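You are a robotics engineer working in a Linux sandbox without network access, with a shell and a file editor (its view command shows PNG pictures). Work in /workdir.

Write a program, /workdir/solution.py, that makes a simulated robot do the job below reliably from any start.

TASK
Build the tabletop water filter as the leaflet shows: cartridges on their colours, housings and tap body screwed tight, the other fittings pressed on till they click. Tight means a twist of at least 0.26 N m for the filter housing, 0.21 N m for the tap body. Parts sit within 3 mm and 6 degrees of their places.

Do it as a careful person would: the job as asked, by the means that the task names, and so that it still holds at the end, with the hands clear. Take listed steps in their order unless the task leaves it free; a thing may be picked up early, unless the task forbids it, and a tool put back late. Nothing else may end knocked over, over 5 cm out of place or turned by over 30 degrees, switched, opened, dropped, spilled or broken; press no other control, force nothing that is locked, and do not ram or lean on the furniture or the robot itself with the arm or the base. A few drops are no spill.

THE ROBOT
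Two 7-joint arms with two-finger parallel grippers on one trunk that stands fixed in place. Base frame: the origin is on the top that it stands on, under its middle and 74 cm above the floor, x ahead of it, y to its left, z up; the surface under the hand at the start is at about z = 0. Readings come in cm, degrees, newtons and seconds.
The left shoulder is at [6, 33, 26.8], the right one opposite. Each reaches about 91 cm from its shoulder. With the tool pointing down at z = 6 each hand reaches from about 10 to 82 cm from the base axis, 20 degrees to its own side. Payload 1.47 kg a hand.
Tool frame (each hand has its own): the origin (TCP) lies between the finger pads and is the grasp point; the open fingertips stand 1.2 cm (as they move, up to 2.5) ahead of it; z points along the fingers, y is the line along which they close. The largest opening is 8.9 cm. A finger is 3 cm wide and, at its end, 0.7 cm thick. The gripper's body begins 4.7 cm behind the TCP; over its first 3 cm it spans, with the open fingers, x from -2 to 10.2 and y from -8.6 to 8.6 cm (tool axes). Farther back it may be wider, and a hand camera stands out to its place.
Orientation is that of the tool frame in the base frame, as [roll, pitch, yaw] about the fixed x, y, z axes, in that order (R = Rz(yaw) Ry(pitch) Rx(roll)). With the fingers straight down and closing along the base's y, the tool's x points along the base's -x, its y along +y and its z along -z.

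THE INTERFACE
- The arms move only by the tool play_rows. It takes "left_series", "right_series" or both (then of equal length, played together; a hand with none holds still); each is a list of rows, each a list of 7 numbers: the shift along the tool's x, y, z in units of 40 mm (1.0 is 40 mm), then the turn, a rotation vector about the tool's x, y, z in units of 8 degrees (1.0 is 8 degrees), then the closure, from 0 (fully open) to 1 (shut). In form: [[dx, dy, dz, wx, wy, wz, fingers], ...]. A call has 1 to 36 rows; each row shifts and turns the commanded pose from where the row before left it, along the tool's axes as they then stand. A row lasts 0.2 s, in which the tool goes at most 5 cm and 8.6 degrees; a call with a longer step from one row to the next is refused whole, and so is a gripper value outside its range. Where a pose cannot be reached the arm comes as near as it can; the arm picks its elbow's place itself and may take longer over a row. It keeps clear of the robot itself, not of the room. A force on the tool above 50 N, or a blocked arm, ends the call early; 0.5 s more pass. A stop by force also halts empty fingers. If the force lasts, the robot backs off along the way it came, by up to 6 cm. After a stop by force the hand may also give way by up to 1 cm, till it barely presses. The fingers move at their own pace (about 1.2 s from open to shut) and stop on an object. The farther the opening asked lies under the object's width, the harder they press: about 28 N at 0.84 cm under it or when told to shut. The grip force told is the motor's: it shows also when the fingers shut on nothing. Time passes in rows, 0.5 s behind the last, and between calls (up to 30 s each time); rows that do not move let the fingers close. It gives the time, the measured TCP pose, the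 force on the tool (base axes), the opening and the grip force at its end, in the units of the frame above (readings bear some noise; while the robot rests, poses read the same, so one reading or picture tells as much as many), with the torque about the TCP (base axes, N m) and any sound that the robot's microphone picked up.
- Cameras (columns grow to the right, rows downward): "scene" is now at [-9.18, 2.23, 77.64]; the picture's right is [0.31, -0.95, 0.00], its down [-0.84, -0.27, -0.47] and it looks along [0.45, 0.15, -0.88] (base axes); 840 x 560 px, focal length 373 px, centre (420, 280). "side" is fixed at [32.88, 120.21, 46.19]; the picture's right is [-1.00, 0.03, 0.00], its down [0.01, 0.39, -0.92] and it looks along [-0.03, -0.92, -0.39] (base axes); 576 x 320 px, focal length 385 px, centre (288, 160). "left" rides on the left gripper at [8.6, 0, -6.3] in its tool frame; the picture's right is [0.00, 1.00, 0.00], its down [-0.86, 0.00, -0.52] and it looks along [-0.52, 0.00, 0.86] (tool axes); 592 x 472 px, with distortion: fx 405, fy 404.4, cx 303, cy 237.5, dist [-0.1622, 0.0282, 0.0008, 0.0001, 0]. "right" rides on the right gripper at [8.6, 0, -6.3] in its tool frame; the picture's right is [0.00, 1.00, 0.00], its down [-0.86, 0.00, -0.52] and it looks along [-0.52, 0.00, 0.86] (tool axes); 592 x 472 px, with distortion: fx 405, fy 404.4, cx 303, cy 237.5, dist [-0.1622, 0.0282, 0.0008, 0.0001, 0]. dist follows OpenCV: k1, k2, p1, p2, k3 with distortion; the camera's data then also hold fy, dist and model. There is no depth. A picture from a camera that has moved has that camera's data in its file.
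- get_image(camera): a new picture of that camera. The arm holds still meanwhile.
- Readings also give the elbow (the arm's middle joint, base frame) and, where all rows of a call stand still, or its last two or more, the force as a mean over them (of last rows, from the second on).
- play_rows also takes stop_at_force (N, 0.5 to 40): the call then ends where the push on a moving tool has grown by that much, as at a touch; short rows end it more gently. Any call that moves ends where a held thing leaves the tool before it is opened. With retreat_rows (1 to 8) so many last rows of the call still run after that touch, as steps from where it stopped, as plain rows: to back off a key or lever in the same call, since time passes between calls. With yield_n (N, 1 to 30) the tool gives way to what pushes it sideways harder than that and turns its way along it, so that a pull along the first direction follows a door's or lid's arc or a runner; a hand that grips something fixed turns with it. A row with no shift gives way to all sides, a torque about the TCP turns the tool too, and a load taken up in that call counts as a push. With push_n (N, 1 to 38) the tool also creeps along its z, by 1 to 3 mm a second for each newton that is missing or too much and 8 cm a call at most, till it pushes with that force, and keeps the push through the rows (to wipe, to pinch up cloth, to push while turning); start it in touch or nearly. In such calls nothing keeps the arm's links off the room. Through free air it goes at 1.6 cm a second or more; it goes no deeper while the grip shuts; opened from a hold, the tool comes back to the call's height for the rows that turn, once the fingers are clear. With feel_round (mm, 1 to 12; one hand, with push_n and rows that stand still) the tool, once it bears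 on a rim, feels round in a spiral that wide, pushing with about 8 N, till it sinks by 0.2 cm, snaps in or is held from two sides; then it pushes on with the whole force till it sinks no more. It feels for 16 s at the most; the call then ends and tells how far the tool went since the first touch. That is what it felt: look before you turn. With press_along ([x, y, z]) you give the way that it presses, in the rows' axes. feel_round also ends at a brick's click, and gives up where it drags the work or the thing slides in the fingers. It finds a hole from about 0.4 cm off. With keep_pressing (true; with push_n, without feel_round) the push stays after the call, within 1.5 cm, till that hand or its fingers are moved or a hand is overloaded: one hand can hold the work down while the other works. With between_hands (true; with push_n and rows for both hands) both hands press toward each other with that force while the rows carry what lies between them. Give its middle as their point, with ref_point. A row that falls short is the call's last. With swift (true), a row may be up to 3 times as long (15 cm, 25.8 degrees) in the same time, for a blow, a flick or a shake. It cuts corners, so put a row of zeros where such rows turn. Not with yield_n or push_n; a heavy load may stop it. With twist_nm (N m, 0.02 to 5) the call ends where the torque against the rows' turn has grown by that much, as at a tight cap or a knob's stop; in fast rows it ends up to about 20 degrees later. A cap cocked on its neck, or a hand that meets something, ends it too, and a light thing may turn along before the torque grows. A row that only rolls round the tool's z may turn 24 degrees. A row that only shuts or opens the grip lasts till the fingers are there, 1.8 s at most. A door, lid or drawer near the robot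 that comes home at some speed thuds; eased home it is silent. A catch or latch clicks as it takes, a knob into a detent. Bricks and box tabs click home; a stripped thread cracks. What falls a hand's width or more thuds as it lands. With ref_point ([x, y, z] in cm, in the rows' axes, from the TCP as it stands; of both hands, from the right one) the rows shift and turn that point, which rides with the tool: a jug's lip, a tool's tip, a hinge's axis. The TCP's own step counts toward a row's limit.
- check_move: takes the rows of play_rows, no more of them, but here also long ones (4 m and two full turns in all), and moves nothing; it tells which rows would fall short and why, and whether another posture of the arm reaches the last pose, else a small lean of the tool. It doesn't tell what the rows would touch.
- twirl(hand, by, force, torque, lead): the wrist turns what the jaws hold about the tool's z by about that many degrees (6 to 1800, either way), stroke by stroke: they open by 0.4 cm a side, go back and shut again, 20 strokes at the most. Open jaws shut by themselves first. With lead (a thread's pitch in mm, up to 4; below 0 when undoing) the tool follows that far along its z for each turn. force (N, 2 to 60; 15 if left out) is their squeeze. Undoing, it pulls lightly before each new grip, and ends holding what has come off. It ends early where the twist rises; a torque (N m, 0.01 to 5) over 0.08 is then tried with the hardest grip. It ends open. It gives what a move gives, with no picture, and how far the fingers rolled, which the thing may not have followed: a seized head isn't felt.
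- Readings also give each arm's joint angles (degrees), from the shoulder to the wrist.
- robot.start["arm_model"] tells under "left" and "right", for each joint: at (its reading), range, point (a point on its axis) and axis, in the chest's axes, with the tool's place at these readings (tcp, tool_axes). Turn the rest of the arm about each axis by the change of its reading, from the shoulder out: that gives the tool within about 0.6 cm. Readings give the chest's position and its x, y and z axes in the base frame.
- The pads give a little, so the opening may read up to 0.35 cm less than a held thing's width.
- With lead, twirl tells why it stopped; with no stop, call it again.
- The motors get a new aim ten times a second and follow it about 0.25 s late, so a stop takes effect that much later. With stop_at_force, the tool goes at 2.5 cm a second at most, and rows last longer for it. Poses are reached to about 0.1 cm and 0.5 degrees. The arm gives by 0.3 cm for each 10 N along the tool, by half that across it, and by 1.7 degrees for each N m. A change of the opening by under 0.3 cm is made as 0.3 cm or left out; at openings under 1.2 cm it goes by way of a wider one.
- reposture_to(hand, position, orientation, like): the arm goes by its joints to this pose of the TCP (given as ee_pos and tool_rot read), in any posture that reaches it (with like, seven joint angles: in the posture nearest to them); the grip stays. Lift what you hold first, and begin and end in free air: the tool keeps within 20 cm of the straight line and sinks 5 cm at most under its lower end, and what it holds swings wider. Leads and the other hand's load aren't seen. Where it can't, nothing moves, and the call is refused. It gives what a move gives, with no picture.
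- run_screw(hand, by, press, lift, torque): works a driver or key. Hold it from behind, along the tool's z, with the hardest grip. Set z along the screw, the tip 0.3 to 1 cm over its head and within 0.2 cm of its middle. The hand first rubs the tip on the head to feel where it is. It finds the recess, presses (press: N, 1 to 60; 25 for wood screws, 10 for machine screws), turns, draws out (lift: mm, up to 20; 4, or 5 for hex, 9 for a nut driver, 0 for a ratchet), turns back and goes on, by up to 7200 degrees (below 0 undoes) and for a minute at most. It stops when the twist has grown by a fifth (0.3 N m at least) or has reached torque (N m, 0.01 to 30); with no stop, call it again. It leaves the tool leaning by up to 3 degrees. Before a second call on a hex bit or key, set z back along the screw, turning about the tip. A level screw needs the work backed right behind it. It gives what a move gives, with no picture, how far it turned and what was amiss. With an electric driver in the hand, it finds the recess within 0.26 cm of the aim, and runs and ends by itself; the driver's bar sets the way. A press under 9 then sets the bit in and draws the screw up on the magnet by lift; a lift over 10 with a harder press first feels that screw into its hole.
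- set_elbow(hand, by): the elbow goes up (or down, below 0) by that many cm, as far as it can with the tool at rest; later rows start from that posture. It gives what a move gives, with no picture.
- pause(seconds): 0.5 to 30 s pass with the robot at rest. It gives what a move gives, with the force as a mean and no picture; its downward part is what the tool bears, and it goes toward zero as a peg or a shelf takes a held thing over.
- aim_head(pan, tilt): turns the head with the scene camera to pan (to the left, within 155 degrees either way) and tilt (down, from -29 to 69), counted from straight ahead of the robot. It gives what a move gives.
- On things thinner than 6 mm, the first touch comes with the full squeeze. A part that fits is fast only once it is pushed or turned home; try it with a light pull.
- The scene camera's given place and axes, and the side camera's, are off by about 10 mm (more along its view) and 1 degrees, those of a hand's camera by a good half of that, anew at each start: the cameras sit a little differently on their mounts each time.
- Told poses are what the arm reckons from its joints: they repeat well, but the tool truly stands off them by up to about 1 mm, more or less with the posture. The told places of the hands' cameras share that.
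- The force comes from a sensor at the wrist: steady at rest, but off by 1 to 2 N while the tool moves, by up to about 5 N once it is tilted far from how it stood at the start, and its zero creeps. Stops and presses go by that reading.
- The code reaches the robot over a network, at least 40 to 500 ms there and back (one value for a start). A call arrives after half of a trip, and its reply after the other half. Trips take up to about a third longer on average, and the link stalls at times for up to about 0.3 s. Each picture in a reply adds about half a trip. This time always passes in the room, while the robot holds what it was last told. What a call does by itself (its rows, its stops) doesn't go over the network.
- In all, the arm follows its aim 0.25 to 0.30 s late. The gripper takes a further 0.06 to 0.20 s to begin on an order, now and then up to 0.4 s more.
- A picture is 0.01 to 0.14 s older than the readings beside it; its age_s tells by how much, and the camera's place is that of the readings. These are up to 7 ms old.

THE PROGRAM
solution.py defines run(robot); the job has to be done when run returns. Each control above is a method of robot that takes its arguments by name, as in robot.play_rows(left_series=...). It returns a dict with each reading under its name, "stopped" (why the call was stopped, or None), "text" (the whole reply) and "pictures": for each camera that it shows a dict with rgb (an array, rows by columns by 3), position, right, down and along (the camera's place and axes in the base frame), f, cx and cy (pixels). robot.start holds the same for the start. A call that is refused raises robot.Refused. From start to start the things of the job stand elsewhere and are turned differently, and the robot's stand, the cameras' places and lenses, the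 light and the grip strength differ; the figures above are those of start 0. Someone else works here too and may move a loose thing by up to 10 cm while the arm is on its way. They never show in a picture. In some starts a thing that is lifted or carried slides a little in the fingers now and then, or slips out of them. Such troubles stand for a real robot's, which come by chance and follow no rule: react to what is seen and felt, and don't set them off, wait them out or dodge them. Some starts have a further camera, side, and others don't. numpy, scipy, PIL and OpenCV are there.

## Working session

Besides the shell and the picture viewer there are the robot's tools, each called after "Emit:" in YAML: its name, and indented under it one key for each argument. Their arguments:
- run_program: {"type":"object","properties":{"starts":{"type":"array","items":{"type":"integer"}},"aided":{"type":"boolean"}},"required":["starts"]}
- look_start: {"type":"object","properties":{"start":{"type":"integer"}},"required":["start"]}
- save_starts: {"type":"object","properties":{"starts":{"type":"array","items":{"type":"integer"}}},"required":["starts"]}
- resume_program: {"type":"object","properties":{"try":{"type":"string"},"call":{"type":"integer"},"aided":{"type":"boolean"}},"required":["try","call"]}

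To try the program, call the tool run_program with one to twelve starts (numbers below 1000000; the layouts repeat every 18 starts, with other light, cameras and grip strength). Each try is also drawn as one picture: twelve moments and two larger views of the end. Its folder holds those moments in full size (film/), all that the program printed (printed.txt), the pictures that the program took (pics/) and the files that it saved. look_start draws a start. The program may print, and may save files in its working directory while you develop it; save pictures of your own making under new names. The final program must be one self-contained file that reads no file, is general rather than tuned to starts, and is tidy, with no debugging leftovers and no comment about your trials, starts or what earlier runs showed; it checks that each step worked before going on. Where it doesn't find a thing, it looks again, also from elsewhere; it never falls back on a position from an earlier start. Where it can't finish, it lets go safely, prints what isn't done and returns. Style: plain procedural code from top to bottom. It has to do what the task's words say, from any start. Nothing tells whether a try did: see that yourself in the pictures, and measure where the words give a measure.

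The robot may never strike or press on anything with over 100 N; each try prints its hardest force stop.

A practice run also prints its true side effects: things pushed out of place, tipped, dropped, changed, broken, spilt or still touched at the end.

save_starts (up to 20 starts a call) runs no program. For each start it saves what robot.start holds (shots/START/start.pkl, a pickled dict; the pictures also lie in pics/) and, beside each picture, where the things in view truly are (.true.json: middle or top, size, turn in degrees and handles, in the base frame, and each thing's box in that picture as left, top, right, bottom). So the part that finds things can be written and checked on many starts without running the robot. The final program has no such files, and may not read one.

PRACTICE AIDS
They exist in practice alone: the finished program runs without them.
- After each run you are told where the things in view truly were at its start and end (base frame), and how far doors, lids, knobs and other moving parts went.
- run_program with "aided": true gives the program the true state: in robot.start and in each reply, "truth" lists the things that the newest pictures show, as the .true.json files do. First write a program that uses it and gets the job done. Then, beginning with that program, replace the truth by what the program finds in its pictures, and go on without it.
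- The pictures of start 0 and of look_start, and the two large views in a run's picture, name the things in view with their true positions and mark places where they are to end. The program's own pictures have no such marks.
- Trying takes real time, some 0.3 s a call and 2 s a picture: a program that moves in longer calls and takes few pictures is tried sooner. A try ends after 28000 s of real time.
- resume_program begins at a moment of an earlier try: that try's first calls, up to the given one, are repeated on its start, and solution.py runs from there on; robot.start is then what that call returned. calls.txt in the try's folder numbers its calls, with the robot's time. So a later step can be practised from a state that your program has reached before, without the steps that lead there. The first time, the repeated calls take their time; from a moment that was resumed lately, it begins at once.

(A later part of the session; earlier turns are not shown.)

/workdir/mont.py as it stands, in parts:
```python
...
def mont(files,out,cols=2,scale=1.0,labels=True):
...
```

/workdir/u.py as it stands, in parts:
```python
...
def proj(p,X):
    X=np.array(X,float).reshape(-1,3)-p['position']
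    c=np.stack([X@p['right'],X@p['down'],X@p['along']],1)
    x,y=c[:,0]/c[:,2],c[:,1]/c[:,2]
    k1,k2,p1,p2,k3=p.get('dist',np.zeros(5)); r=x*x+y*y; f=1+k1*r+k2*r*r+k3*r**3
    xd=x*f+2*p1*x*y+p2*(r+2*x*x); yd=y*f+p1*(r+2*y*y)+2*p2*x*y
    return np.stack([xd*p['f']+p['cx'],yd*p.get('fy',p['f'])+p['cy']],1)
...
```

```bash
cd /workdir && cat src/10_head.py src/20_arm.py
```

```text
"""Builds the tabletop water filter as its leaflet shows.

Lengths are in cm and angles in degrees. Poses are 4 x 4 matrices in the robot's base frame.
"""
import cv2
import numpy as np
from scipy.ndimage import map_coordinates
from scipy.optimize import least_squares
from scipy.spatial.transform import Rotation

HANDS = ("left", "right")
SIDE = {"left": 1, "right": -1}
OTHER = {"left": "right", "right": "left"}
FULL_OPEN = 8.89
UP = np.array([0.0, 0.0, 1.0])

S = {}  # all that the program knows at the moment


class Trouble(Exception):
    """A step did not work."""


# ---------------------------------------------------------------- poses

def turn(axis, degrees):
    """The pose that turns about an axis through the origin."""
    x, y, z = np.asarray(axis, float) / np.linalg.norm(axis)
    k = np.array([[0, -z, y], [z, 0, -x], [-y, x, 0]])
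    pose = np.eye(4)
    pose[:3, :3] += np.sin(np.radians(degrees)) * k + (1 - np.cos(np.radians(degrees))) * k @ k
    return pose


def shift(x, y, z):
    pose = np.eye(4)
    pose[:3, 3] = x, y, z
    return pose


def placed(x, y, z, yaw=0.0):
    return shift(x, y, z) @ turn(UP, yaw)


def raised(pose, height):
    return shift(0, 0, height) @ pose


def inverse(pose):
    back = np.eye(4)
    back[:3, :3] = pose[:3, :3].T
    back[:3, 3] = -pose[:3, :3].T @ pose[:3, 3]
    return back


def carry(pose, points):
    return points @ pose[:3, :3].T + pose[:3, 3]


def nudged(pose, change):
    """The pose shifted by change[:3] and turned by the rotation vector change[3:], in its own axes."""
    step = shift(*change[:3])
    step[:3, :3] = cv2.Rodrigues(np.radians(np.asarray(change[3:], float)))[0]
    return pose @ step


def turn_vector(matrix):
    return np.degrees(cv2.Rodrigues(np.ascontiguousarray(matrix[:3, :3]))[0].ravel())


def wrap(degrees):
    return (degrees + 180) % 360 - 180


def bearing(vector):
    return np.degrees(np.arctan2(vector[1], vector[0]))


def heading(degrees):
    return np.array([np.cos(np.radians(degrees)), np.sin(np.radians(degrees)), 0.0])


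def pointing_down(point, yaw, tilt=0.0):
    """A tool pose with the camera's side toward yaw; tilt lifts that side."""
    return placed(*point, yaw) @ turn((0, 1, 0), -tilt) @ np.diag([1.0, -1.0, -1.0, 1.0])


# ---------------------------------------------------------------- the robot's shape

def tool(hand):
    pose = shift(*S["reading"][hand + "_ee_pos"])
    pose[:3, :3] = Rotation.from_euler("xyz", S["reading"][hand + "_tool_rot"], degrees=True).as_matrix()
    return pose


def joints(hand):
    return np.array(S["reading"][hand + "_joint angles"], float)


def opening(hand):
    return S["reading"][hand + "_opening"]


def force(hand):
    return np.array(S["reading"][hand + "_contact_force"], float)


def fingertip(width):
    """How far the fingertips stand ahead of the TCP at this opening."""
    return np.sqrt(5.5 ** 2 - (width / 2 - 0.9) ** 2) - 3.0


def learn_arms(start):
    for hand in HANDS:
        model = start["arm_model"][hand]
        chest = np.array(start["chest position"], float)
        axes = np.array(model["axis"], float)
        axes /= np.linalg.norm(axes, axis=1)[:, None]
        rest = shift(*(model["tcp"] + chest))
        rest[:3, :3] = Rotation.from_matrix(np.array(model["tool_axes"]).T).as_matrix()
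        cross = np.array([[[0, -z, y], [z, 0, -x], [-y, x, 0]] for x, y, z in axes])
        S[hand] = {"at": np.array(model["at"]), "range": np.array(model["range"]), "rest": rest,
                   "points": np.array(model["point"]) + chest, "axes": axes, "cross": cross,
                   "grip": FULL_OPEN, "load": None}


def forward(hand, angles):
    """The tool's pose and each joint's point and axis at these joint angles."""
    arm = S[hand]
    change = np.radians(angles - arm["at"])[:, None, None]
    turns = np.eye(3) + np.sin(change) * arm["cross"] + (1 - np.cos(change)) * (arm["cross"] @ arm["cross"])
    steps = np.zeros((7, 4, 4))
    steps[:, :3, :3], steps[:, 3, 3] = turns, 1
    steps[:, :3, 3] = arm["points"] - np.einsum("nij,nj->ni", turns, arm["points"])
    for k in range(1, 7):
        steps[k] = steps[k - 1] @ steps[k]
    points = np.einsum("nij,nj->ni", steps[:, :3, :3], arm["points"]) + steps[:, :3, 3]
    return steps[6] @ arm["rest"], points, np.einsum("nij,nj->ni", steps[:, :3, :3], arm["axes"])


def solve(hand, angles, goal, rounds=6):
    """The joint angles nearest to the given ones that reach the goal, or None."""
    for _ in range(rounds):
        pose, points, axes = forward(hand, angles)
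        miss = np.r_[(goal[:3, 3] - pose[:3, 3]) / 30, np.radians(turn_vector(goal @ inverse(pose)))]
        size = np.linalg.norm(miss)
        if size < 0.004:
            return angles
        arms = (pose[:3, 3] - points) / 30
        sweep = axes[:, [1, 2, 0]] * arms[:, [2, 0, 1]] - axes[:, [2, 0, 1]] * arms[:, [1, 2, 0]]
        jacobian = np.hstack([sweep, axes])
        step = jacobian @ np.linalg.solve(jacobian.T @ jacobian + 5e-4 * np.eye(6), miss)
        angles = angles + np.degrees(step * min(1, 0.5 / np.abs(step).max()))
    return None


def joint_margin(hand, angles):
    low, high = S[hand]["range"].T
    return min((angles - low).min(), (high - angles).min())


def arm_balls(hand, angles):
    """Balls (x, y, z, radius) that hold the arm: 9 for column and shoulder, 7 to the elbow, 9 to the flange."""
    pose, points, axes = forward(hand, angles)
    shoulder, elbow, wrist = points[1], points[3], points[4]
    upper = (points[2] - shoulder) / np.linalg.norm(points[2] - shoulder)
    fore = axes[4] * np.sign(axes[4] @ (wrist - elbow))
    bulge = -SIDE[hand] * axes[1]
    balls = [(shoulder - UP * 24.8, 6.0), (shoulder - UP * 19, 5.0), (shoulder - UP * 14, 5.0),
             (shoulder - UP * 9, 5.3), (shoulder - UP * 3, 5.5), (shoulder, 5.8),
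             (shoulder + 7 * bulge, 6.0), (shoulder + 8 * bulge + 7 * upper, 5.5),
             (shoulder + 6 * bulge + 13 * upper, 5.5)]
    balls += [(shoulder + k * upper, 5.5) for k in (12, 18, 24)]
    balls += [(elbow + k * axes[3], 5.5) for k in (-5, 0, 5)] + [(wrist - 30 * fore, 5.5)]
    balls += [(wrist - k * fore, 5.0) for k in (24, 18, 12, 6, 0)]
    balls += [((wrist + pose[:3, 3] - 24.7 * pose[:3, 2]) / 2, 5.0)]
    balls += [(pose[:3, 3] - k * pose[:3, 2], 4.4) for k in (25, 20, 15)]
    return pose, np.array([[*centre, radius] for centre, radius in balls])


MAST = np.array([[0, 0, 2, 6.8], [0, 0, 6, 6.5], [0, 0, 10, 6.0], [5, 0, 10.5, 3.5]]
                + [[-0.15 * k, 0, 11 + k, 3.5] for k in range(5, 66, 5)], float)


def gripper_points(width):
    """Points on the gripper's skin in the tool frame: those of the fingers, and those of the rest."""
    tip, half = fingertip(width), width / 2
    fingers = [(x, side * (half + out), tip - back)
               for back, thick in ((0, 0.7), (0.7, 0.75), (1.5, 0.85), (2.5, 1.0), (3.5, 1.25), (4.6, 1.9))
               for x in (-1.5, -0.75, 0, 0.75, 1.5) for out in (0, thick) for side in (-1, 1)]
    rest = [(x, side * (half + out), tip - back)
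            for back, out in ((5.4, 2.9), (6.1, 3.6), (7.0, 4.1), (8.5, 4.1), (6.1, 2.0))
            for x in (-1.7, 0, 1.7) for side in (-1, 1)]
    rest += [(x, y, -4.7) for x in (-2, 0, 2) for y in (-3, -1.5, 0, 1.5, 3)]
    for z, wide, long in ((-7.7, 2.4, 5.0), (-9.5, 3.3, 5.2), (-12, 3.9, 4.6)):
        rest += [(wide * np.cos(a), long * np.sin(a), z) for a in np.radians(np.arange(0, 360, 22.5))]
    rest += [(x, y, z) for x, z in ((7.2, -7.2), (8.7, -6.0), (10.2, -5.0), (10.8, -7.0), (8.5, -8.8))
             for y in (-1.8, 0, 1.8)]
    rest += [(x, 0, z) for x, z in ((6.5, -9.5), (5.0, -11.0))]
    return np.array(fingers, float), np.array(rest, float)


def hand_points(width, load=None):
    return np.vstack(gripper_points(width) + (() if load is None else (load,)))


def standing_balls(hand, angles):
    """Balls round an arm that stands still, with its gripper."""
    pose, balls = arm_balls(hand, angles)
    spots = np.array([(0, 0, -9, 5), (0, 5, -5, 4), (0, -5, -5, 4), (0, 4, 0, 2.5), (0, -4, 0, 2.5), (9, 0, -7, 3)], float)
    return np.vstack([balls, np.c_[carry(pose, spots[:, :3]), spots[:, 3]]])


def self_gap(hand, angles, points, others):
    """The least distance of the arm and the given tool points from the rest of the robot, and the arm's balls."""
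    pose, balls = arm_balls(hand, angles)
    skin = carry(pose, points)
    fixed = np.vstack([others, balls[:12]])
    gap = (np.linalg.norm(skin[:, None] - fixed[:, :3], axis=2) - fixed[:, 3]).min()
    for moving, still in ((balls[9:], others), (balls[19:], balls[:9])):
        apart = np.linalg.norm(moving[:, None, :3] - still[:, :3], axis=2) - moving[:, 3:] - still[:, 3]
        gap = min(gap, apart.min())
    return gap, balls
```

```bash
cd /workdir && cat src/30_move.py x/survey.py dev.py build.py u.py
```

```text
# ---------------------------------------------------------------- moving

CELL, MAP_CORNER, MAP_SHAPE = 0.25, np.array([-60.0, -120.0]), (640, 960)
TRAVEL_HEIGHT = 12.5  # what travels stays above every loose thing


def cells(points):
    index = ((points[..., :2] - MAP_CORNER) / CELL).astype(int)
    return np.clip(index[..., 0], 0, MAP_SHAPE[0] - 1), np.clip(index[..., 1], 0, MAP_SHAPE[1] - 1)


def widened(heights, margin):
    size = 2 * int(round(margin / CELL)) + 1
    return cv2.dilate(heights, cv2.getStructuringElement(cv2.MORPH_ELLIPSE, (size, size)))


def headroom(heights, points):
    """How far the points stay above the height map at the least (over the last axis of a stack)."""
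    return (points[..., 2] - heights[cells(points)]).min(axis=-1)


def polar(hand, pose):
    """A pose as bearing and distance from the shoulder, height, lean (two numbers) and yaw, both from the bearing."""
    offset = pose[:3, 3] - S[hand]["points"][1]
    local = turn(UP, -bearing(offset)) @ pose
    lean = np.cross(-UP, local[:3, 2])
    angle = np.degrees(np.arctan2(np.linalg.norm(lean), -local[2, 2]))
    lean *= angle / max(np.linalg.norm(lean), 1e-9)
    yaw = bearing((nudged(np.eye(4), np.r_[0, 0, 0, -lean]) @ local)[:3, 0])
    return np.array([bearing(offset), np.hypot(*offset[:2]), pose[2, 3], lean[0], lean[1], yaw])


def from_polar(hand, values):
    around, distance, height, lean_x, lean_y, yaw = values
    x, y, _ = S[hand]["points"][1] + distance * heading(around)
    return nudged(placed(x, y, height, around), (0, 0, 0, lean_x, lean_y, 0)) @ pointing_down((0, 0, 0), yaw)


def line(start, goal, step=4.8):
    """Poses on the straight way to the goal, a row apart."""
    way, rotation = goal[:3, 3] - start[:3, 3], turn_vector(inverse(start) @ goal)
    count = int(np.ceil(max(np.linalg.norm(way) / step, np.linalg.norm(rotation) / 8.4, 1)))
    return [shift(*(way * k / count)) @ nudged(start, np.r_[0, 0, 0, rotation * k / count])
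            for k in range(1, count + 1)]


def arc(hand, first, last, bow):
    """Poses on a way round the shoulder between two polar places, a row apart; bow widens its middle."""
    def at(part):
        return from_polar(hand, first + part * (last - first) + [0, bow * np.sin(np.pi * part), 0, 0, 0, 0])
    parts = np.linspace(0, 1, 13)
    poses = [at(part) for part in parts]
    rows = [max(np.linalg.norm(b[:3, 3] - a[:3, 3]) / 4.6, np.linalg.norm(turn_vector(inverse(a) @ b)) / 8.1) + 1e-6
            for a, b in zip(poses, poses[1:])]
    total = np.r_[0, np.cumsum(rows)]
    return [at(part) for part in np.interp(np.linspace(0, total[-1], int(total[-1]) + 2), total, parts)]


def follow(hand, angles, poses, points, others, heights, gap=1.0):
    """The joint angles after going through the poses, or None where the arm cannot or would touch something."""
    for pose in poses:
        angles = solve(hand, angles, pose)
        if angles is None or joint_margin(hand, angles) < 4:
            return None
        apart, balls = self_gap(hand, angles, points, others)
        if apart < gap or headroom(heights, balls[12:, :3] - balls[12:, 3:] * UP) < 0.5:
            return None
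    return angles


def rest_of_robot(hand):
    return np.vstack([MAST, standing_balls(OTHER[hand], joints(OTHER[hand]))])


def route(hand, start, angles, goal, points, room, others):
    """A free way up, round and down to the goal: its poses and the joint angles at its end, or None."""
    first, last = polar(hand, start), polar(hand, goal)
    roll_sense = np.sign(S[hand]["axes"][6] @ S[hand]["rest"][:3, 2])
    change = wrap(last[5] - first[5]) + np.array([0, 360, -360])
    change = change[np.argsort(np.abs(angles[6] - roll_sense * change))[:2]]
    short = np.linalg.norm(goal[:2, 3] - start[:2, 3]) < 6
    for twist in sorted(change[np.abs(angles[6] - roll_sense * change) < 215], key=abs):
        last[5] = first[5] + twist
        for bow, extra in ((0, 0), (12, 0), (0, 8), (-10, 0), (20, 6)):
            level = arc(hand, first, last, bow)
            swept = np.array([carry(pose, points) for pose in level])
            floor = np.maximum(room["wide"][cells(swept)] + 1.5, 0 if short else TRAVEL_HEIGHT)
            lift = (floor - swept[..., 2]).max(axis=1)
            lift = np.maximum(lift, 0) + extra
            tops = np.array([pose[2, 3] for pose in level]) + lift
            tops = np.minimum(np.maximum.accumulate(tops), np.maximum.accumulate(tops[::-1])[::-1])
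            for k in range(1, len(tops)):
                tops[k] = max(tops[k], tops[k - 1] - 1.2)
                tops[-k - 1] = max(tops[-k - 1], tops[-k] - 1.2)
            poses = [start]
            for pose in [raised(pose, top - pose[2, 3]) for pose, top in zip(level, tops)] + [goal]:
                if np.abs(pose - poses[-1]).max() > 1e-3:
                    poses += line(poses[-1], pose, 4.95)
            end = follow(hand, angles, poses[1:], points[::3], others, room["widest"])
            if end is not None:
                return poses[1:] or [goal], end
    return None


def command(name, **arguments):
    """Calls one of the robot's controls and keeps its readings."""
    S["reading"] = getattr(S["robot"], name)(**arguments)
    return S["reading"]


def rows_through(start, poses, width):
    rows = []
    for pose in poses:
        step = inverse(start) @ pose
        closure = np.clip(1 - width / FULL_OPEN, 0, 1)
        rows.append([float(value) for value in (*step[:3, 3] / 4, *turn_vector(step) / 8, closure)])
        start = pose
    return rows


def play(hand, poses, **options):
    """Takes the tool through the poses; returns why it stopped early, or None."""
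    for first in range(0, len(poses), 34):
        part = poses[first:first + 34]
        part = line(tool(hand), part[0], 4.98) + part[1:]
        reply = command("play_rows", **{hand + "_series": rows_through(tool(hand), part, S[hand]["grip"])}, **options)
        if reply["stopped"]:
            return reply["stopped"]
    return None


def travel(hand, goal):
    """Takes the tool to the goal through free air."""
    points = hand_points(max(S[hand]["grip"], opening(hand)), S[hand]["load"])
    way = route(hand, tool(hand), joints(hand), goal, points, S["room"], rest_of_robot(hand))
    if way is None:
        raise Trouble("no free way for the %s hand" % hand)
    stopped = play(hand, way[0])
    if stopped or np.linalg.norm(tool(hand)[:3, 3] - goal[:3, 3]) > 0.6:
        raise Trouble("the %s hand did not get there: %s" % (hand, stopped))

def lookout(hand,around,distance=40,height=40,tilt=18):
    return from_polar(hand,[SIDE[hand]*around,distance,height,0,0,0])@turn((0,1,0),tilt)
def flat_room():
    H=np.zeros(MAP_SHAPE,np.float32); x=MAP_CORNER[0]+CELL*np.arange(MAP_SHAPE[0])
    H[:]=np.where(x>74,200,np.clip((x-47)*1.45,0,30))[:,None]
    return {'wide':widened(H,2),'widest':widened(H,5)}
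_play=play
def play(hand,poses,**o):
    if len(poses)>7 and hand=='left':
        poses=poses[::-2][::-1]
        r=command('play_rows',**{hand+'_series':rows_through(tool(hand),poses,S[hand]['grip'])},swift=True)
        return r['stopped']
    return _play(hand,poses,**o)
def run(robot):
    t0=_tm.time()
    robot=_Rec(robot); S.clear(); S.update(robot=robot,reading=robot.start); learn_arms(robot.start); S['room']=flat_room()
    for hand,around in [('right',110),('left',-55),('left',0),('left',55),('left',110),('right',55),('right',0),('right',-55)]:
        travel(hand,lookout(hand,around)); robot.get_image(camera=hand)
    b=[t for t in robot.start['truth'] if t['name']=='filter base'][0]; c=np.array(b['centre'])
    for hand in ('right','left'):
        a=bearing(c-S[hand]['points'][1])
        for yaw in (0,110,-110):
            travel(hand,pointing_down((c[0],c[1],21),a+yaw,0)); robot.get_image(camera=hand)
        if hand=='right': travel(hand,lookout(hand,70))
    print(S['reading']['t'],round(_tm.time()-t0))

# ---- development recorder
import pickle as _pk, time as _tm, os as _os
class _Rec:
    def __init__(s, robot):
        s._r=robot; s.start=robot.start; s.Refused=robot.Refused; s.n=0; s.f=open('log.pkl','wb'); _pk.dump(('start',{},robot.start,0),s.f); s.t=_tm.process_time()
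    def __getattr__(s, name):
        def f(**kw):
            cpu=_tm.process_time()-s.t
            try: r=getattr(s._r,name)(**kw)
            except s.Refused as e:
                _pk.dump((name,kw,str(e),cpu),s.f); s.f.flush(); s.n+=1; s.t=_tm.process_time(); raise
            _pk.dump((name,kw,r,cpu),s.f); s.f.flush(); s.n+=1; s.t=_tm.process_time(); return r
        return f
import sys,glob
src=''.join(open(f).read().rstrip('\n')+'\n\n' for f in sorted(glob.glob('/workdir/src/*.py'))).rstrip('\n')+'\n'
open('/workdir/core.py','w').write(src)
if len(sys.argv)>1: src+=open('/workdir/dev.py').read()+'\n'+open(sys.argv[1]).read()
if len(sys.argv)>1 or '--final' in sys.argv or True: open('/workdir/solution.py','w').write(src)
import pickle,cv2,glob,numpy as np,json
from mont import mont
from scipy.spatial.transform import Rotation as Rot
np.set_printoptions(precision=3,suppress=True,linewidth=160)
def rdir(run,st=None): return glob.glob(f'/workdir/runs/{run:03d}_start{"*" if st is None else st}')[0]
def rep(run,name,st=None): return pickle.load(open(f'{rdir(run,st)}/{name}.pkl','rb'))
def pic(run,name,st=None): return list(rep(run,name,st)['pictures'].values())[0]
def bgr(p,rot=True):
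    i=np.ascontiguousarray(p['rgb'][...,::-1]); return cv2.rotate(i,cv2.ROTATE_180) if rot else i
def ray(p,uv):
    uv=np.array(uv,float).reshape(-1,1,2)
    K=np.array([[p['f'],0,p['cx']],[0,p.get('fy',p['f']),p['cy']],[0,0,1.]])
    n=cv2.undistortPointsIter(uv,K,np.array(p.get('dist',np.zeros(5)),float),None,None,(3,40,1e-6)).reshape(-1,2)
    return n[:,:1]*p['right']+n[:,1:]*p['down']+p['along']
def onz(p,uv,z):
    d=ray(p,uv); return p['position']+d*((z-p['position'][2])/d[:,2:3])
def proj(p,X):
    X=np.array(X,float).reshape(-1,3)-p['position']
    c=np.stack([X@p['right'],X@p['down'],X@p['along']],1)
    x,y=c[:,0]/c[:,2],c[:,1]/c[:,2]
    k1,k2,p1,p2,k3=p.get('dist',np.zeros(5)); r=x*x+y*y; f=1+k1*r+k2*r*r+k3*r**3
    xd=x*f+2*p1*x*y+p2*(r+2*x*x); yd=y*f+p1*(r+2*y*y)+2*p2*x*y
    return np.stack([xd*p['f']+p['cx'],yd*p.get('fy',p['f'])+p['cy']],1)
def start(s): return pickle.load(open(f'/workdir/shots/{s}/start.pkl','rb'))
def plane(p,o,ex,ey,w,h,ppc=30,grid=0):
    """picture resampled on the plane through o; ex to the right, ey up; w x h cm"""
    xs=(np.arange(int(w*ppc))+.5)/ppc-w/2; ys=h/2-(np.arange(int(h*ppc))+.5)/ppc
    X=np.array(o,float)+xs[None,:,None]*np.array(ex,float)+ys[:,None,None]*np.array(ey,float)
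    uv=proj(p,X).reshape(len(ys),len(xs),2).astype(np.float32)
    im=cv2.remap(bgr(p,False),uv[...,0],uv[...,1],cv2.INTER_CUBIC)
    if grid:
        o=im.copy()
        for x in np.arange(-int(w/2),w/2,grid): cv2.line(o,(int((x+w/2)*ppc),0),(int((x+w/2)*ppc),len(ys)),(255,255,0) if x%5 else (0,0,255),1)
        for y in np.arange(-int(h/2),h/2,grid): cv2.line(o,(0,int((h/2-y)*ppc)),(len(xs),int((h/2-y)*ppc)),(255,255,0) if y%5 else (0,0,255),1)
        im=cv2.addWeighted(o,.3,im,.7,0)
    return im
def run5(st):
    import re,ast
    L=open(rdir(5,st)+'/printed.txt').read().split('\n'); out=[]
    for i,l in enumerate(L):
        m=re.match(r'(b\d+) \[',l)
        if m:
            a=[ast.literal_eval(x) for x in re.findall(r'\[[^\]]*\]',L[i+1])]
            p=pic(5,m.group(1),st); p['tcp']=np.array(a[0]); p['R']=Rot.from_euler('xyz',a[1],degrees=True).as_matrix(); p['q']=np.array(a[2]); out.append(p)
    return out
```

View /workdir/start0/pics/000_scene.png

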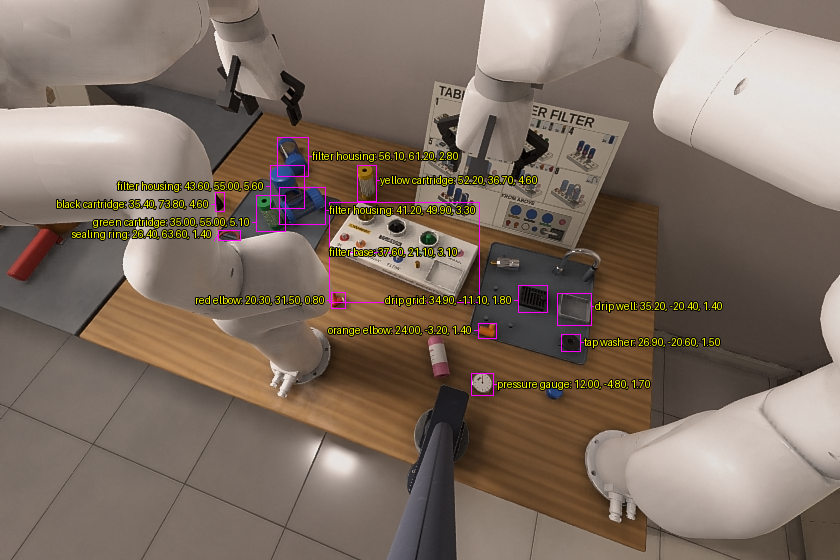

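```bash
cd /workdir && cat mont.py cal1.py && cat > lg.py <<'EOF'
import pickle,glob,numpy as np
def load(run,st=None):
    d=glob.glob(f'/workdir/runs/{run:03d}_start{"*" if st is None else st}')[0]
    f=open(d+'/log.pkl','rb'); out=[]
    while True:
        try: out.append(pickle.load(f))
        except Exception: break
    return out
def pics(L):
    """[(hand, picture, readings before, truth)]"""
    out=[]; rd=L[0][2]
    for n,kw,r,cpu in L[1:]:
        if isinstance(r,str): continue
        if n=='get_image': out.append((kw['camera'],r['pictures'][kw['camera']],rd,r.get('truth')))
        elif 'left_ee_pos' in r: rd=r
    return out
EOF
rm -f v/*.png; python3 - <<'EOF'
import lg,cv2,numpy as np
L=lg.load(6,0); P=lg.pics(L)
ims=[cv2.rotate(np.ascontiguousarray(p['rgb'][...,::-1]),cv2.ROTATE_180) for h,p,r,t in P]
rows=[np.hstack(ims[i:i+3]) for i in (0,3)]+[np.hstack([ims[6],ims[7],ims[8]])]
cv2.imwrite('v/a.png',np.vstack(rows))
EOF
```

```text
import sys, cv2, numpy as np
def mont(files,out,cols=2,scale=1.0,labels=True):
    ims=[cv2.imread(f) if isinstance(f,str) else f for f in files]
    ims=[cv2.resize(i,None,fx=scale,fy=scale,interpolation=cv2.INTER_AREA if scale<1 else cv2.INTER_CUBIC) for i in ims]
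    h=max(i.shape[0] for i in ims); w=max(i.shape[1] for i in ims)
    rows=(len(ims)+cols-1)//cols
    M=np.zeros((rows*h,cols*w,3),np.uint8)
    for k,i in enumerate(ims):
        r,c=divmod(k,cols); M[r*h:r*h+i.shape[0],c*w:c*w+i.shape[1]]=i
        if labels and isinstance(files[k],str): cv2.putText(M,files[k][-32:],(c*w+3,r*h+12),0,0.4,(0,255,255),1)
    cv2.imwrite(out,M)
if __name__=='__main__':
    mont(sys.argv[4:],sys.argv[1],int(sys.argv[2]),float(sys.argv[3]))
from u import *
from scipy.optimize import least_squares
from scipy.ndimage import map_coordinates
def circle(c,r,z,n=24):
    a=np.arange(n)*2*np.pi/n; d=np.stack([np.cos(a),np.sin(a),0*a],1)
    return np.array([c[0],c[1],z])+r*d,d
def rect(c,w,h,z,n=10,m=3):
    P=[];N=[]
    for s in(-1,1):
        for t in np.linspace(-.42,.42,n): P.append([c[0]+t*w,c[1]+s*h/2,z]);N.append([0,s,0])
        for t in np.linspace(-.25,.25,m): P.append([c[0]+s*w/2,c[1]+t*h,z]);N.append([s,0,0])
    return np.array(P),np.array(N,float)
G0=np.array([-14,-4.2,-9.5,-4.2,-4.4,-4.2,.7,-4.2,13.2,3.3, -12,-.35,-3.4,-.35,5.2,-.35, 1.2,6,1.05])
def model(g,z):
    L=[circle(g[2*i:2*i+2],g[16],z) for i in range(5)]+[rect(g[10+2*i:12+2*i],g[17],g[18],z) for i in range(3)]
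    return np.vstack([l[0] for l in L]),np.vstack([l[1] for l in L])
def search(p,X,N,reach):
    uv=proj(p,X); t=proj(p,X+.05*np.cross([0,0,1.],N))-uv; n=np.stack([t[:,1],-t[:,0]],1); n/=np.linalg.norm(n,axis=1)[:,None]
    n*=np.sign((n*(proj(p,X+.05*N)-uv)).sum(1))[:,None]
    if 'g' not in p: p['g']=cv2.GaussianBlur(p['rgb'].astype(np.float32).min(2),(0,0),.6)
    s=np.arange(-reach-1,reach+1.01,.5); q=uv[:,None]+s[None,:,None]*n[:,None]
    v=map_coordinates(p['g'],[q[...,1],q[...,0]],order=1,cval=np.nan)
    g=v[:,2:]-v[:,:-2]; g=np.nan_to_num(g,nan=-1); k=g[:,1:-1].argmax(1)+1; i=np.arange(len(k))
    a,b,c=g[i,k-1],g[i,k],g[i,k+1]; o=s[k+1]+.5*np.clip(.5*(a-c)/np.minimum(a-2*b+c,-1e-6),-1,1)
    ok=(b>8)&np.isfinite(v).all(1)&(v.max(1)>70)
    return uv+o[:,None]*n,n,ok
def moved(p,x):
    q=dict(p); A=np.stack([p['right'],p['down'],p['along']],1); q['position']=p['position']+A@x[:3]
    A=A@Rot.from_rotvec(x[3:]/30).as_matrix(); q['right'],q['down'],q['along']=A.T; return q
def world(X,b): return X@Rot.from_euler('z',b[2],degrees=True).as_matrix().T+[b[0],b[1],0]
def pnp(p,b,g,z):
    X,N=model(g,z); X=world(X,b); N=world(N,[0,0,b[2]])
    best=None
    for du in np.arange(-1.2,1.3,.3):
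      for dv in np.arange(-1.2,1.3,.3):
        q=moved(p,np.array([du,dv,0,0,0,0])); e,n,ok=search(q,X,N,3); sc=ok.sum()
        if best is None or sc>best[0]: best=(sc,np.array([du,dv,0,0,0,0.]))
    x=best[1]
    for reach in(6,4,2,2):
        e,n,ok=search(moved(p,x),X,N,reach)
        r=least_squares(lambda x:np.r_[((proj(moved(p,x),X)-e)*n).sum(1)[ok],x*.05],x,loss='cauchy',f_scale=.4); x=r.x
    return x,e,n,ok,np.median(abs(r.fun))
if __name__=='__main__':
  B={2:(32.4,3.3,-90),6:(28,-1.3,-90),9:(29,6.5,-90),16:(34,1.5,-90)}
  D={}
  for st,b in B.items():
    V=run5(st); D[st]=[]
    for p in V:
        x,e,n,ok,m=pnp(p,b,G0,3.5); D[st].append((p,x,e,n,ok))
  pickle.dump(D,open('cal1.pkl','wb'))
  for st,b in B.items():
    for mode in ('cam','tcp'):
        V=[]
        for p,x,e,n,ok in D[st]:
            q=dict(p)
            if mode=='tcp':
                A=np.stack([p['right'],p['down'],p['along']],1); R=A@np.array([[0,1,0],[-.8558,0,-.5173],[-.5173,0,.8558]])
                q['position']=p['tcp']+R@[8.62,0,-6.35]
            V.append(q)
        def res(y):
            g=y[10:]; X,N=model(g,y[9]); X=world(X,y[6:9])
            return np.concatenate([((proj(moved(q,y[:6]),X)-e)*n).sum(1)[ok] for q,(p,x,e,n,ok) in zip(V,D[st])]+[(g-G0)*1])
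        r=least_squares(res,np.r_[np.zeros(6),b,3.5,G0],loss='cauchy',f_scale=.5)
        print(st,mode,'med',np.median(abs(r.fun)).round(3),r.x[:10]); 
        print('    ',r.x[10:].round(2))
```

View /workdir/v/a.png

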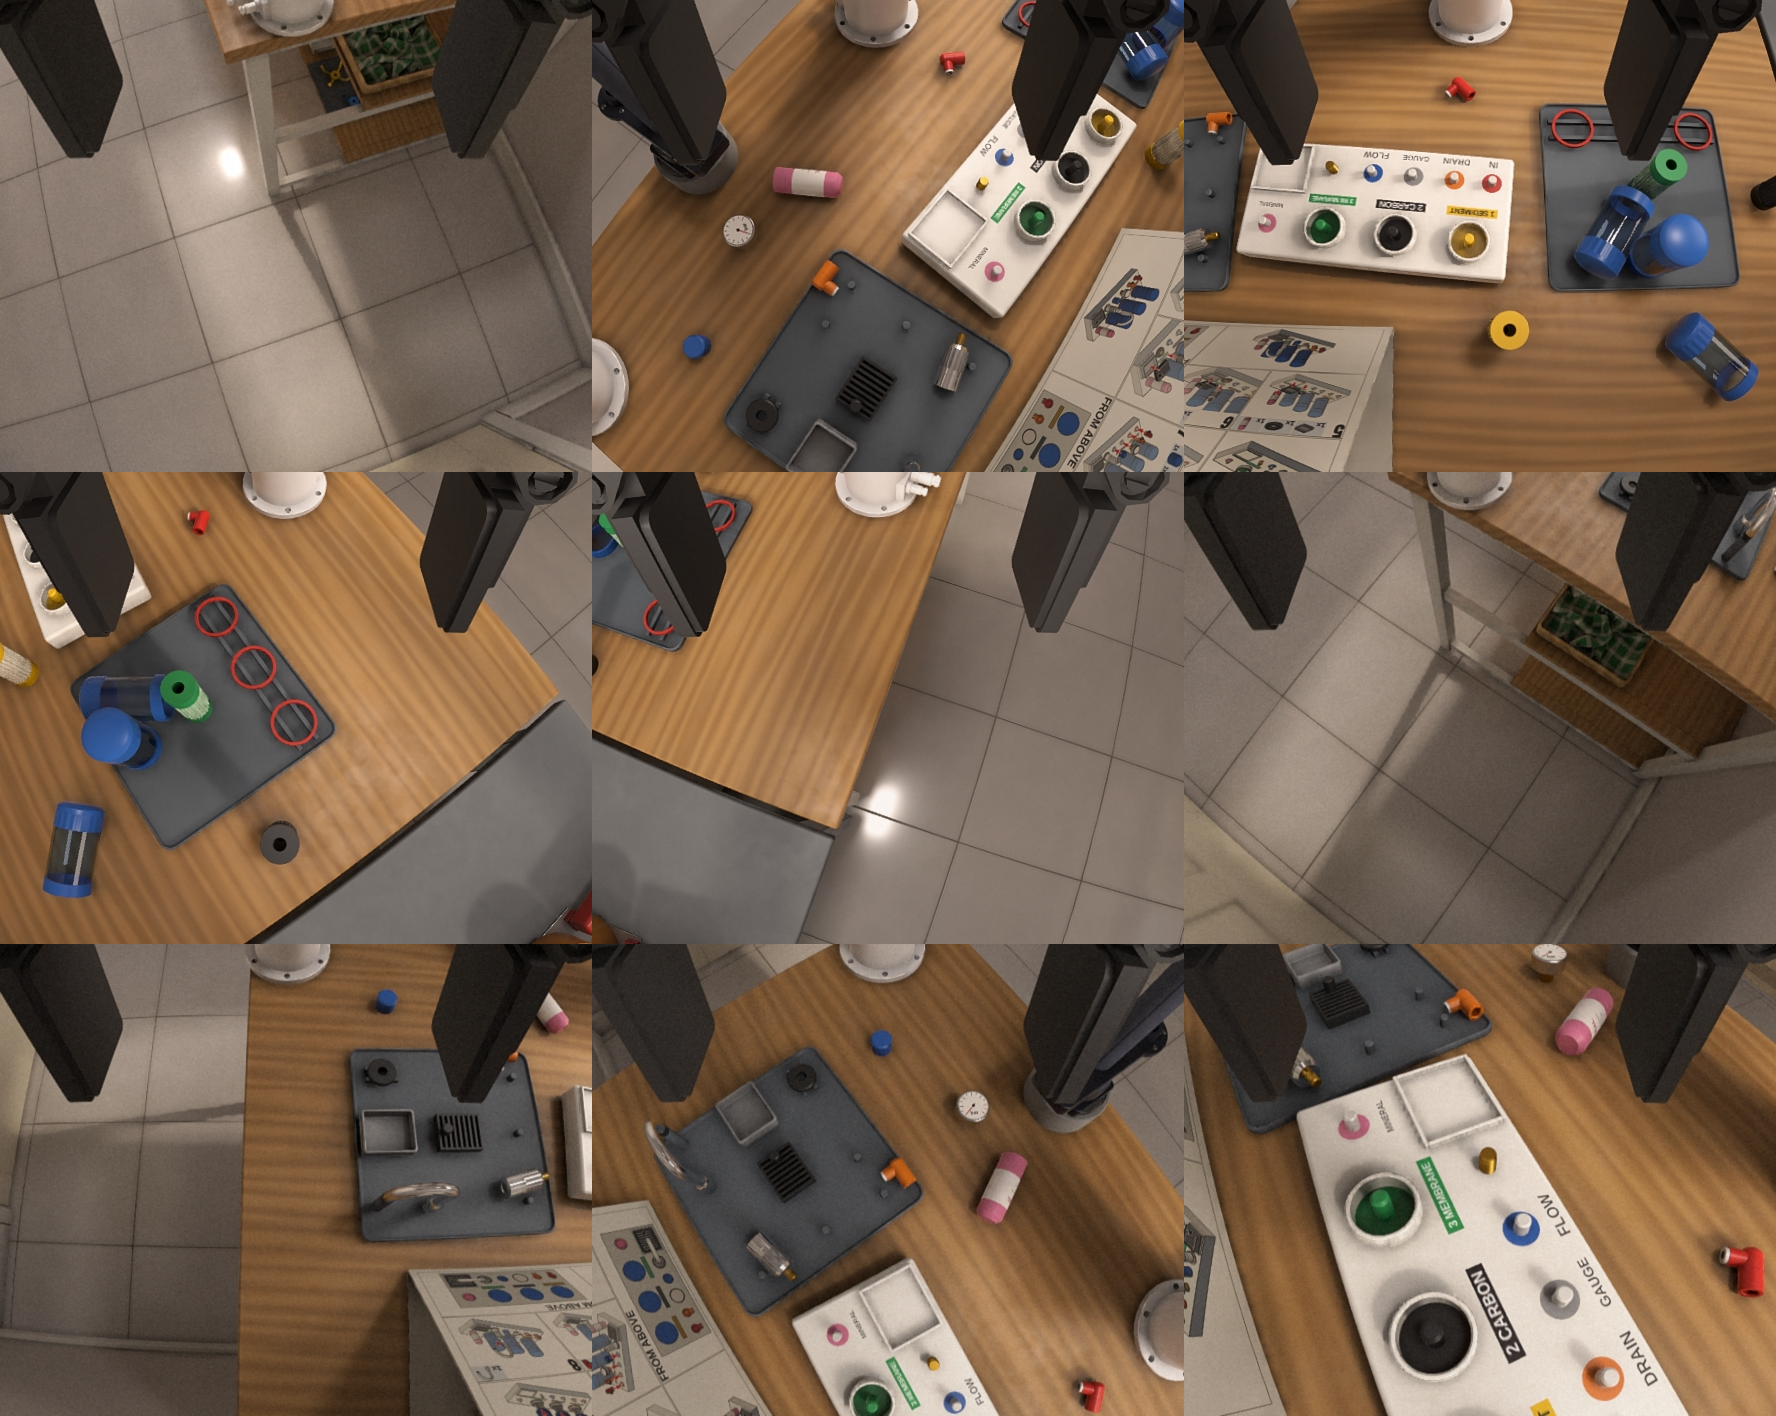

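```bash
cd /workdir && rm -f v/*.png; cat > ortho.py <<'EOF'
import lg,cv2,numpy as np
from u import *
def mosaic(P,ppc=5,x0=-12,x1=76,y0=-75,y1=85):
    xs=x1-(np.arange(int((x1-x0)*ppc))+.5)/ppc; ys=y1-(np.arange(int((y1-y0)*ppc))+.5)/ppc
    X=np.stack(np.broadcast_arrays(xs[:,None],ys[None,:],np.array(1.0)),-1)
    out=np.zeros(X.shape[:2]+(3,),np.uint8); best=np.full(X.shape[:2],1e9)
    for h,p,r,t in P:
        d=X-p['position']; z=d@p['along']; rr=np.hypot(d@p['right'],d@p['down'])/np.maximum(z,1e-3)
        uv=proj(p,X).reshape(X.shape[:2]+(2,)).astype(np.float32)
        ok=(z>0)&(rr<1.15)&(uv[...,0]>0)&(uv[...,0]<591)&(uv[...,1]>0)&(uv[...,1]<471)
        fing=(uv[...,1]>300)&((uv[...,0]<170)|(uv[...,0]>440))
        c=np.hypot(d[...,0],d[...,1])+fing*100
        m=ok&(c<best); best[m]=c[m]
        out[m]=cv2.remap(np.ascontiguousarray(p['rgb'][...,::-1]),uv[...,0],uv[...,1],cv2.INTER_LINEAR)[m]
    return out
if __name__=='__main__':
    for g in (0,1):
        ims=[]
        for s in range(6*g,6*g+6):
            m=mosaic(lg.pics(lg.load(6,s))[:8],6); cv2.putText(m,str(s),(5,25),0,1,(0,255,255),2); ims.append(m)
        mont(ims,f'v/o{g}.png',2)
EOF
python3 ortho.py
```

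```text
(no output)
```

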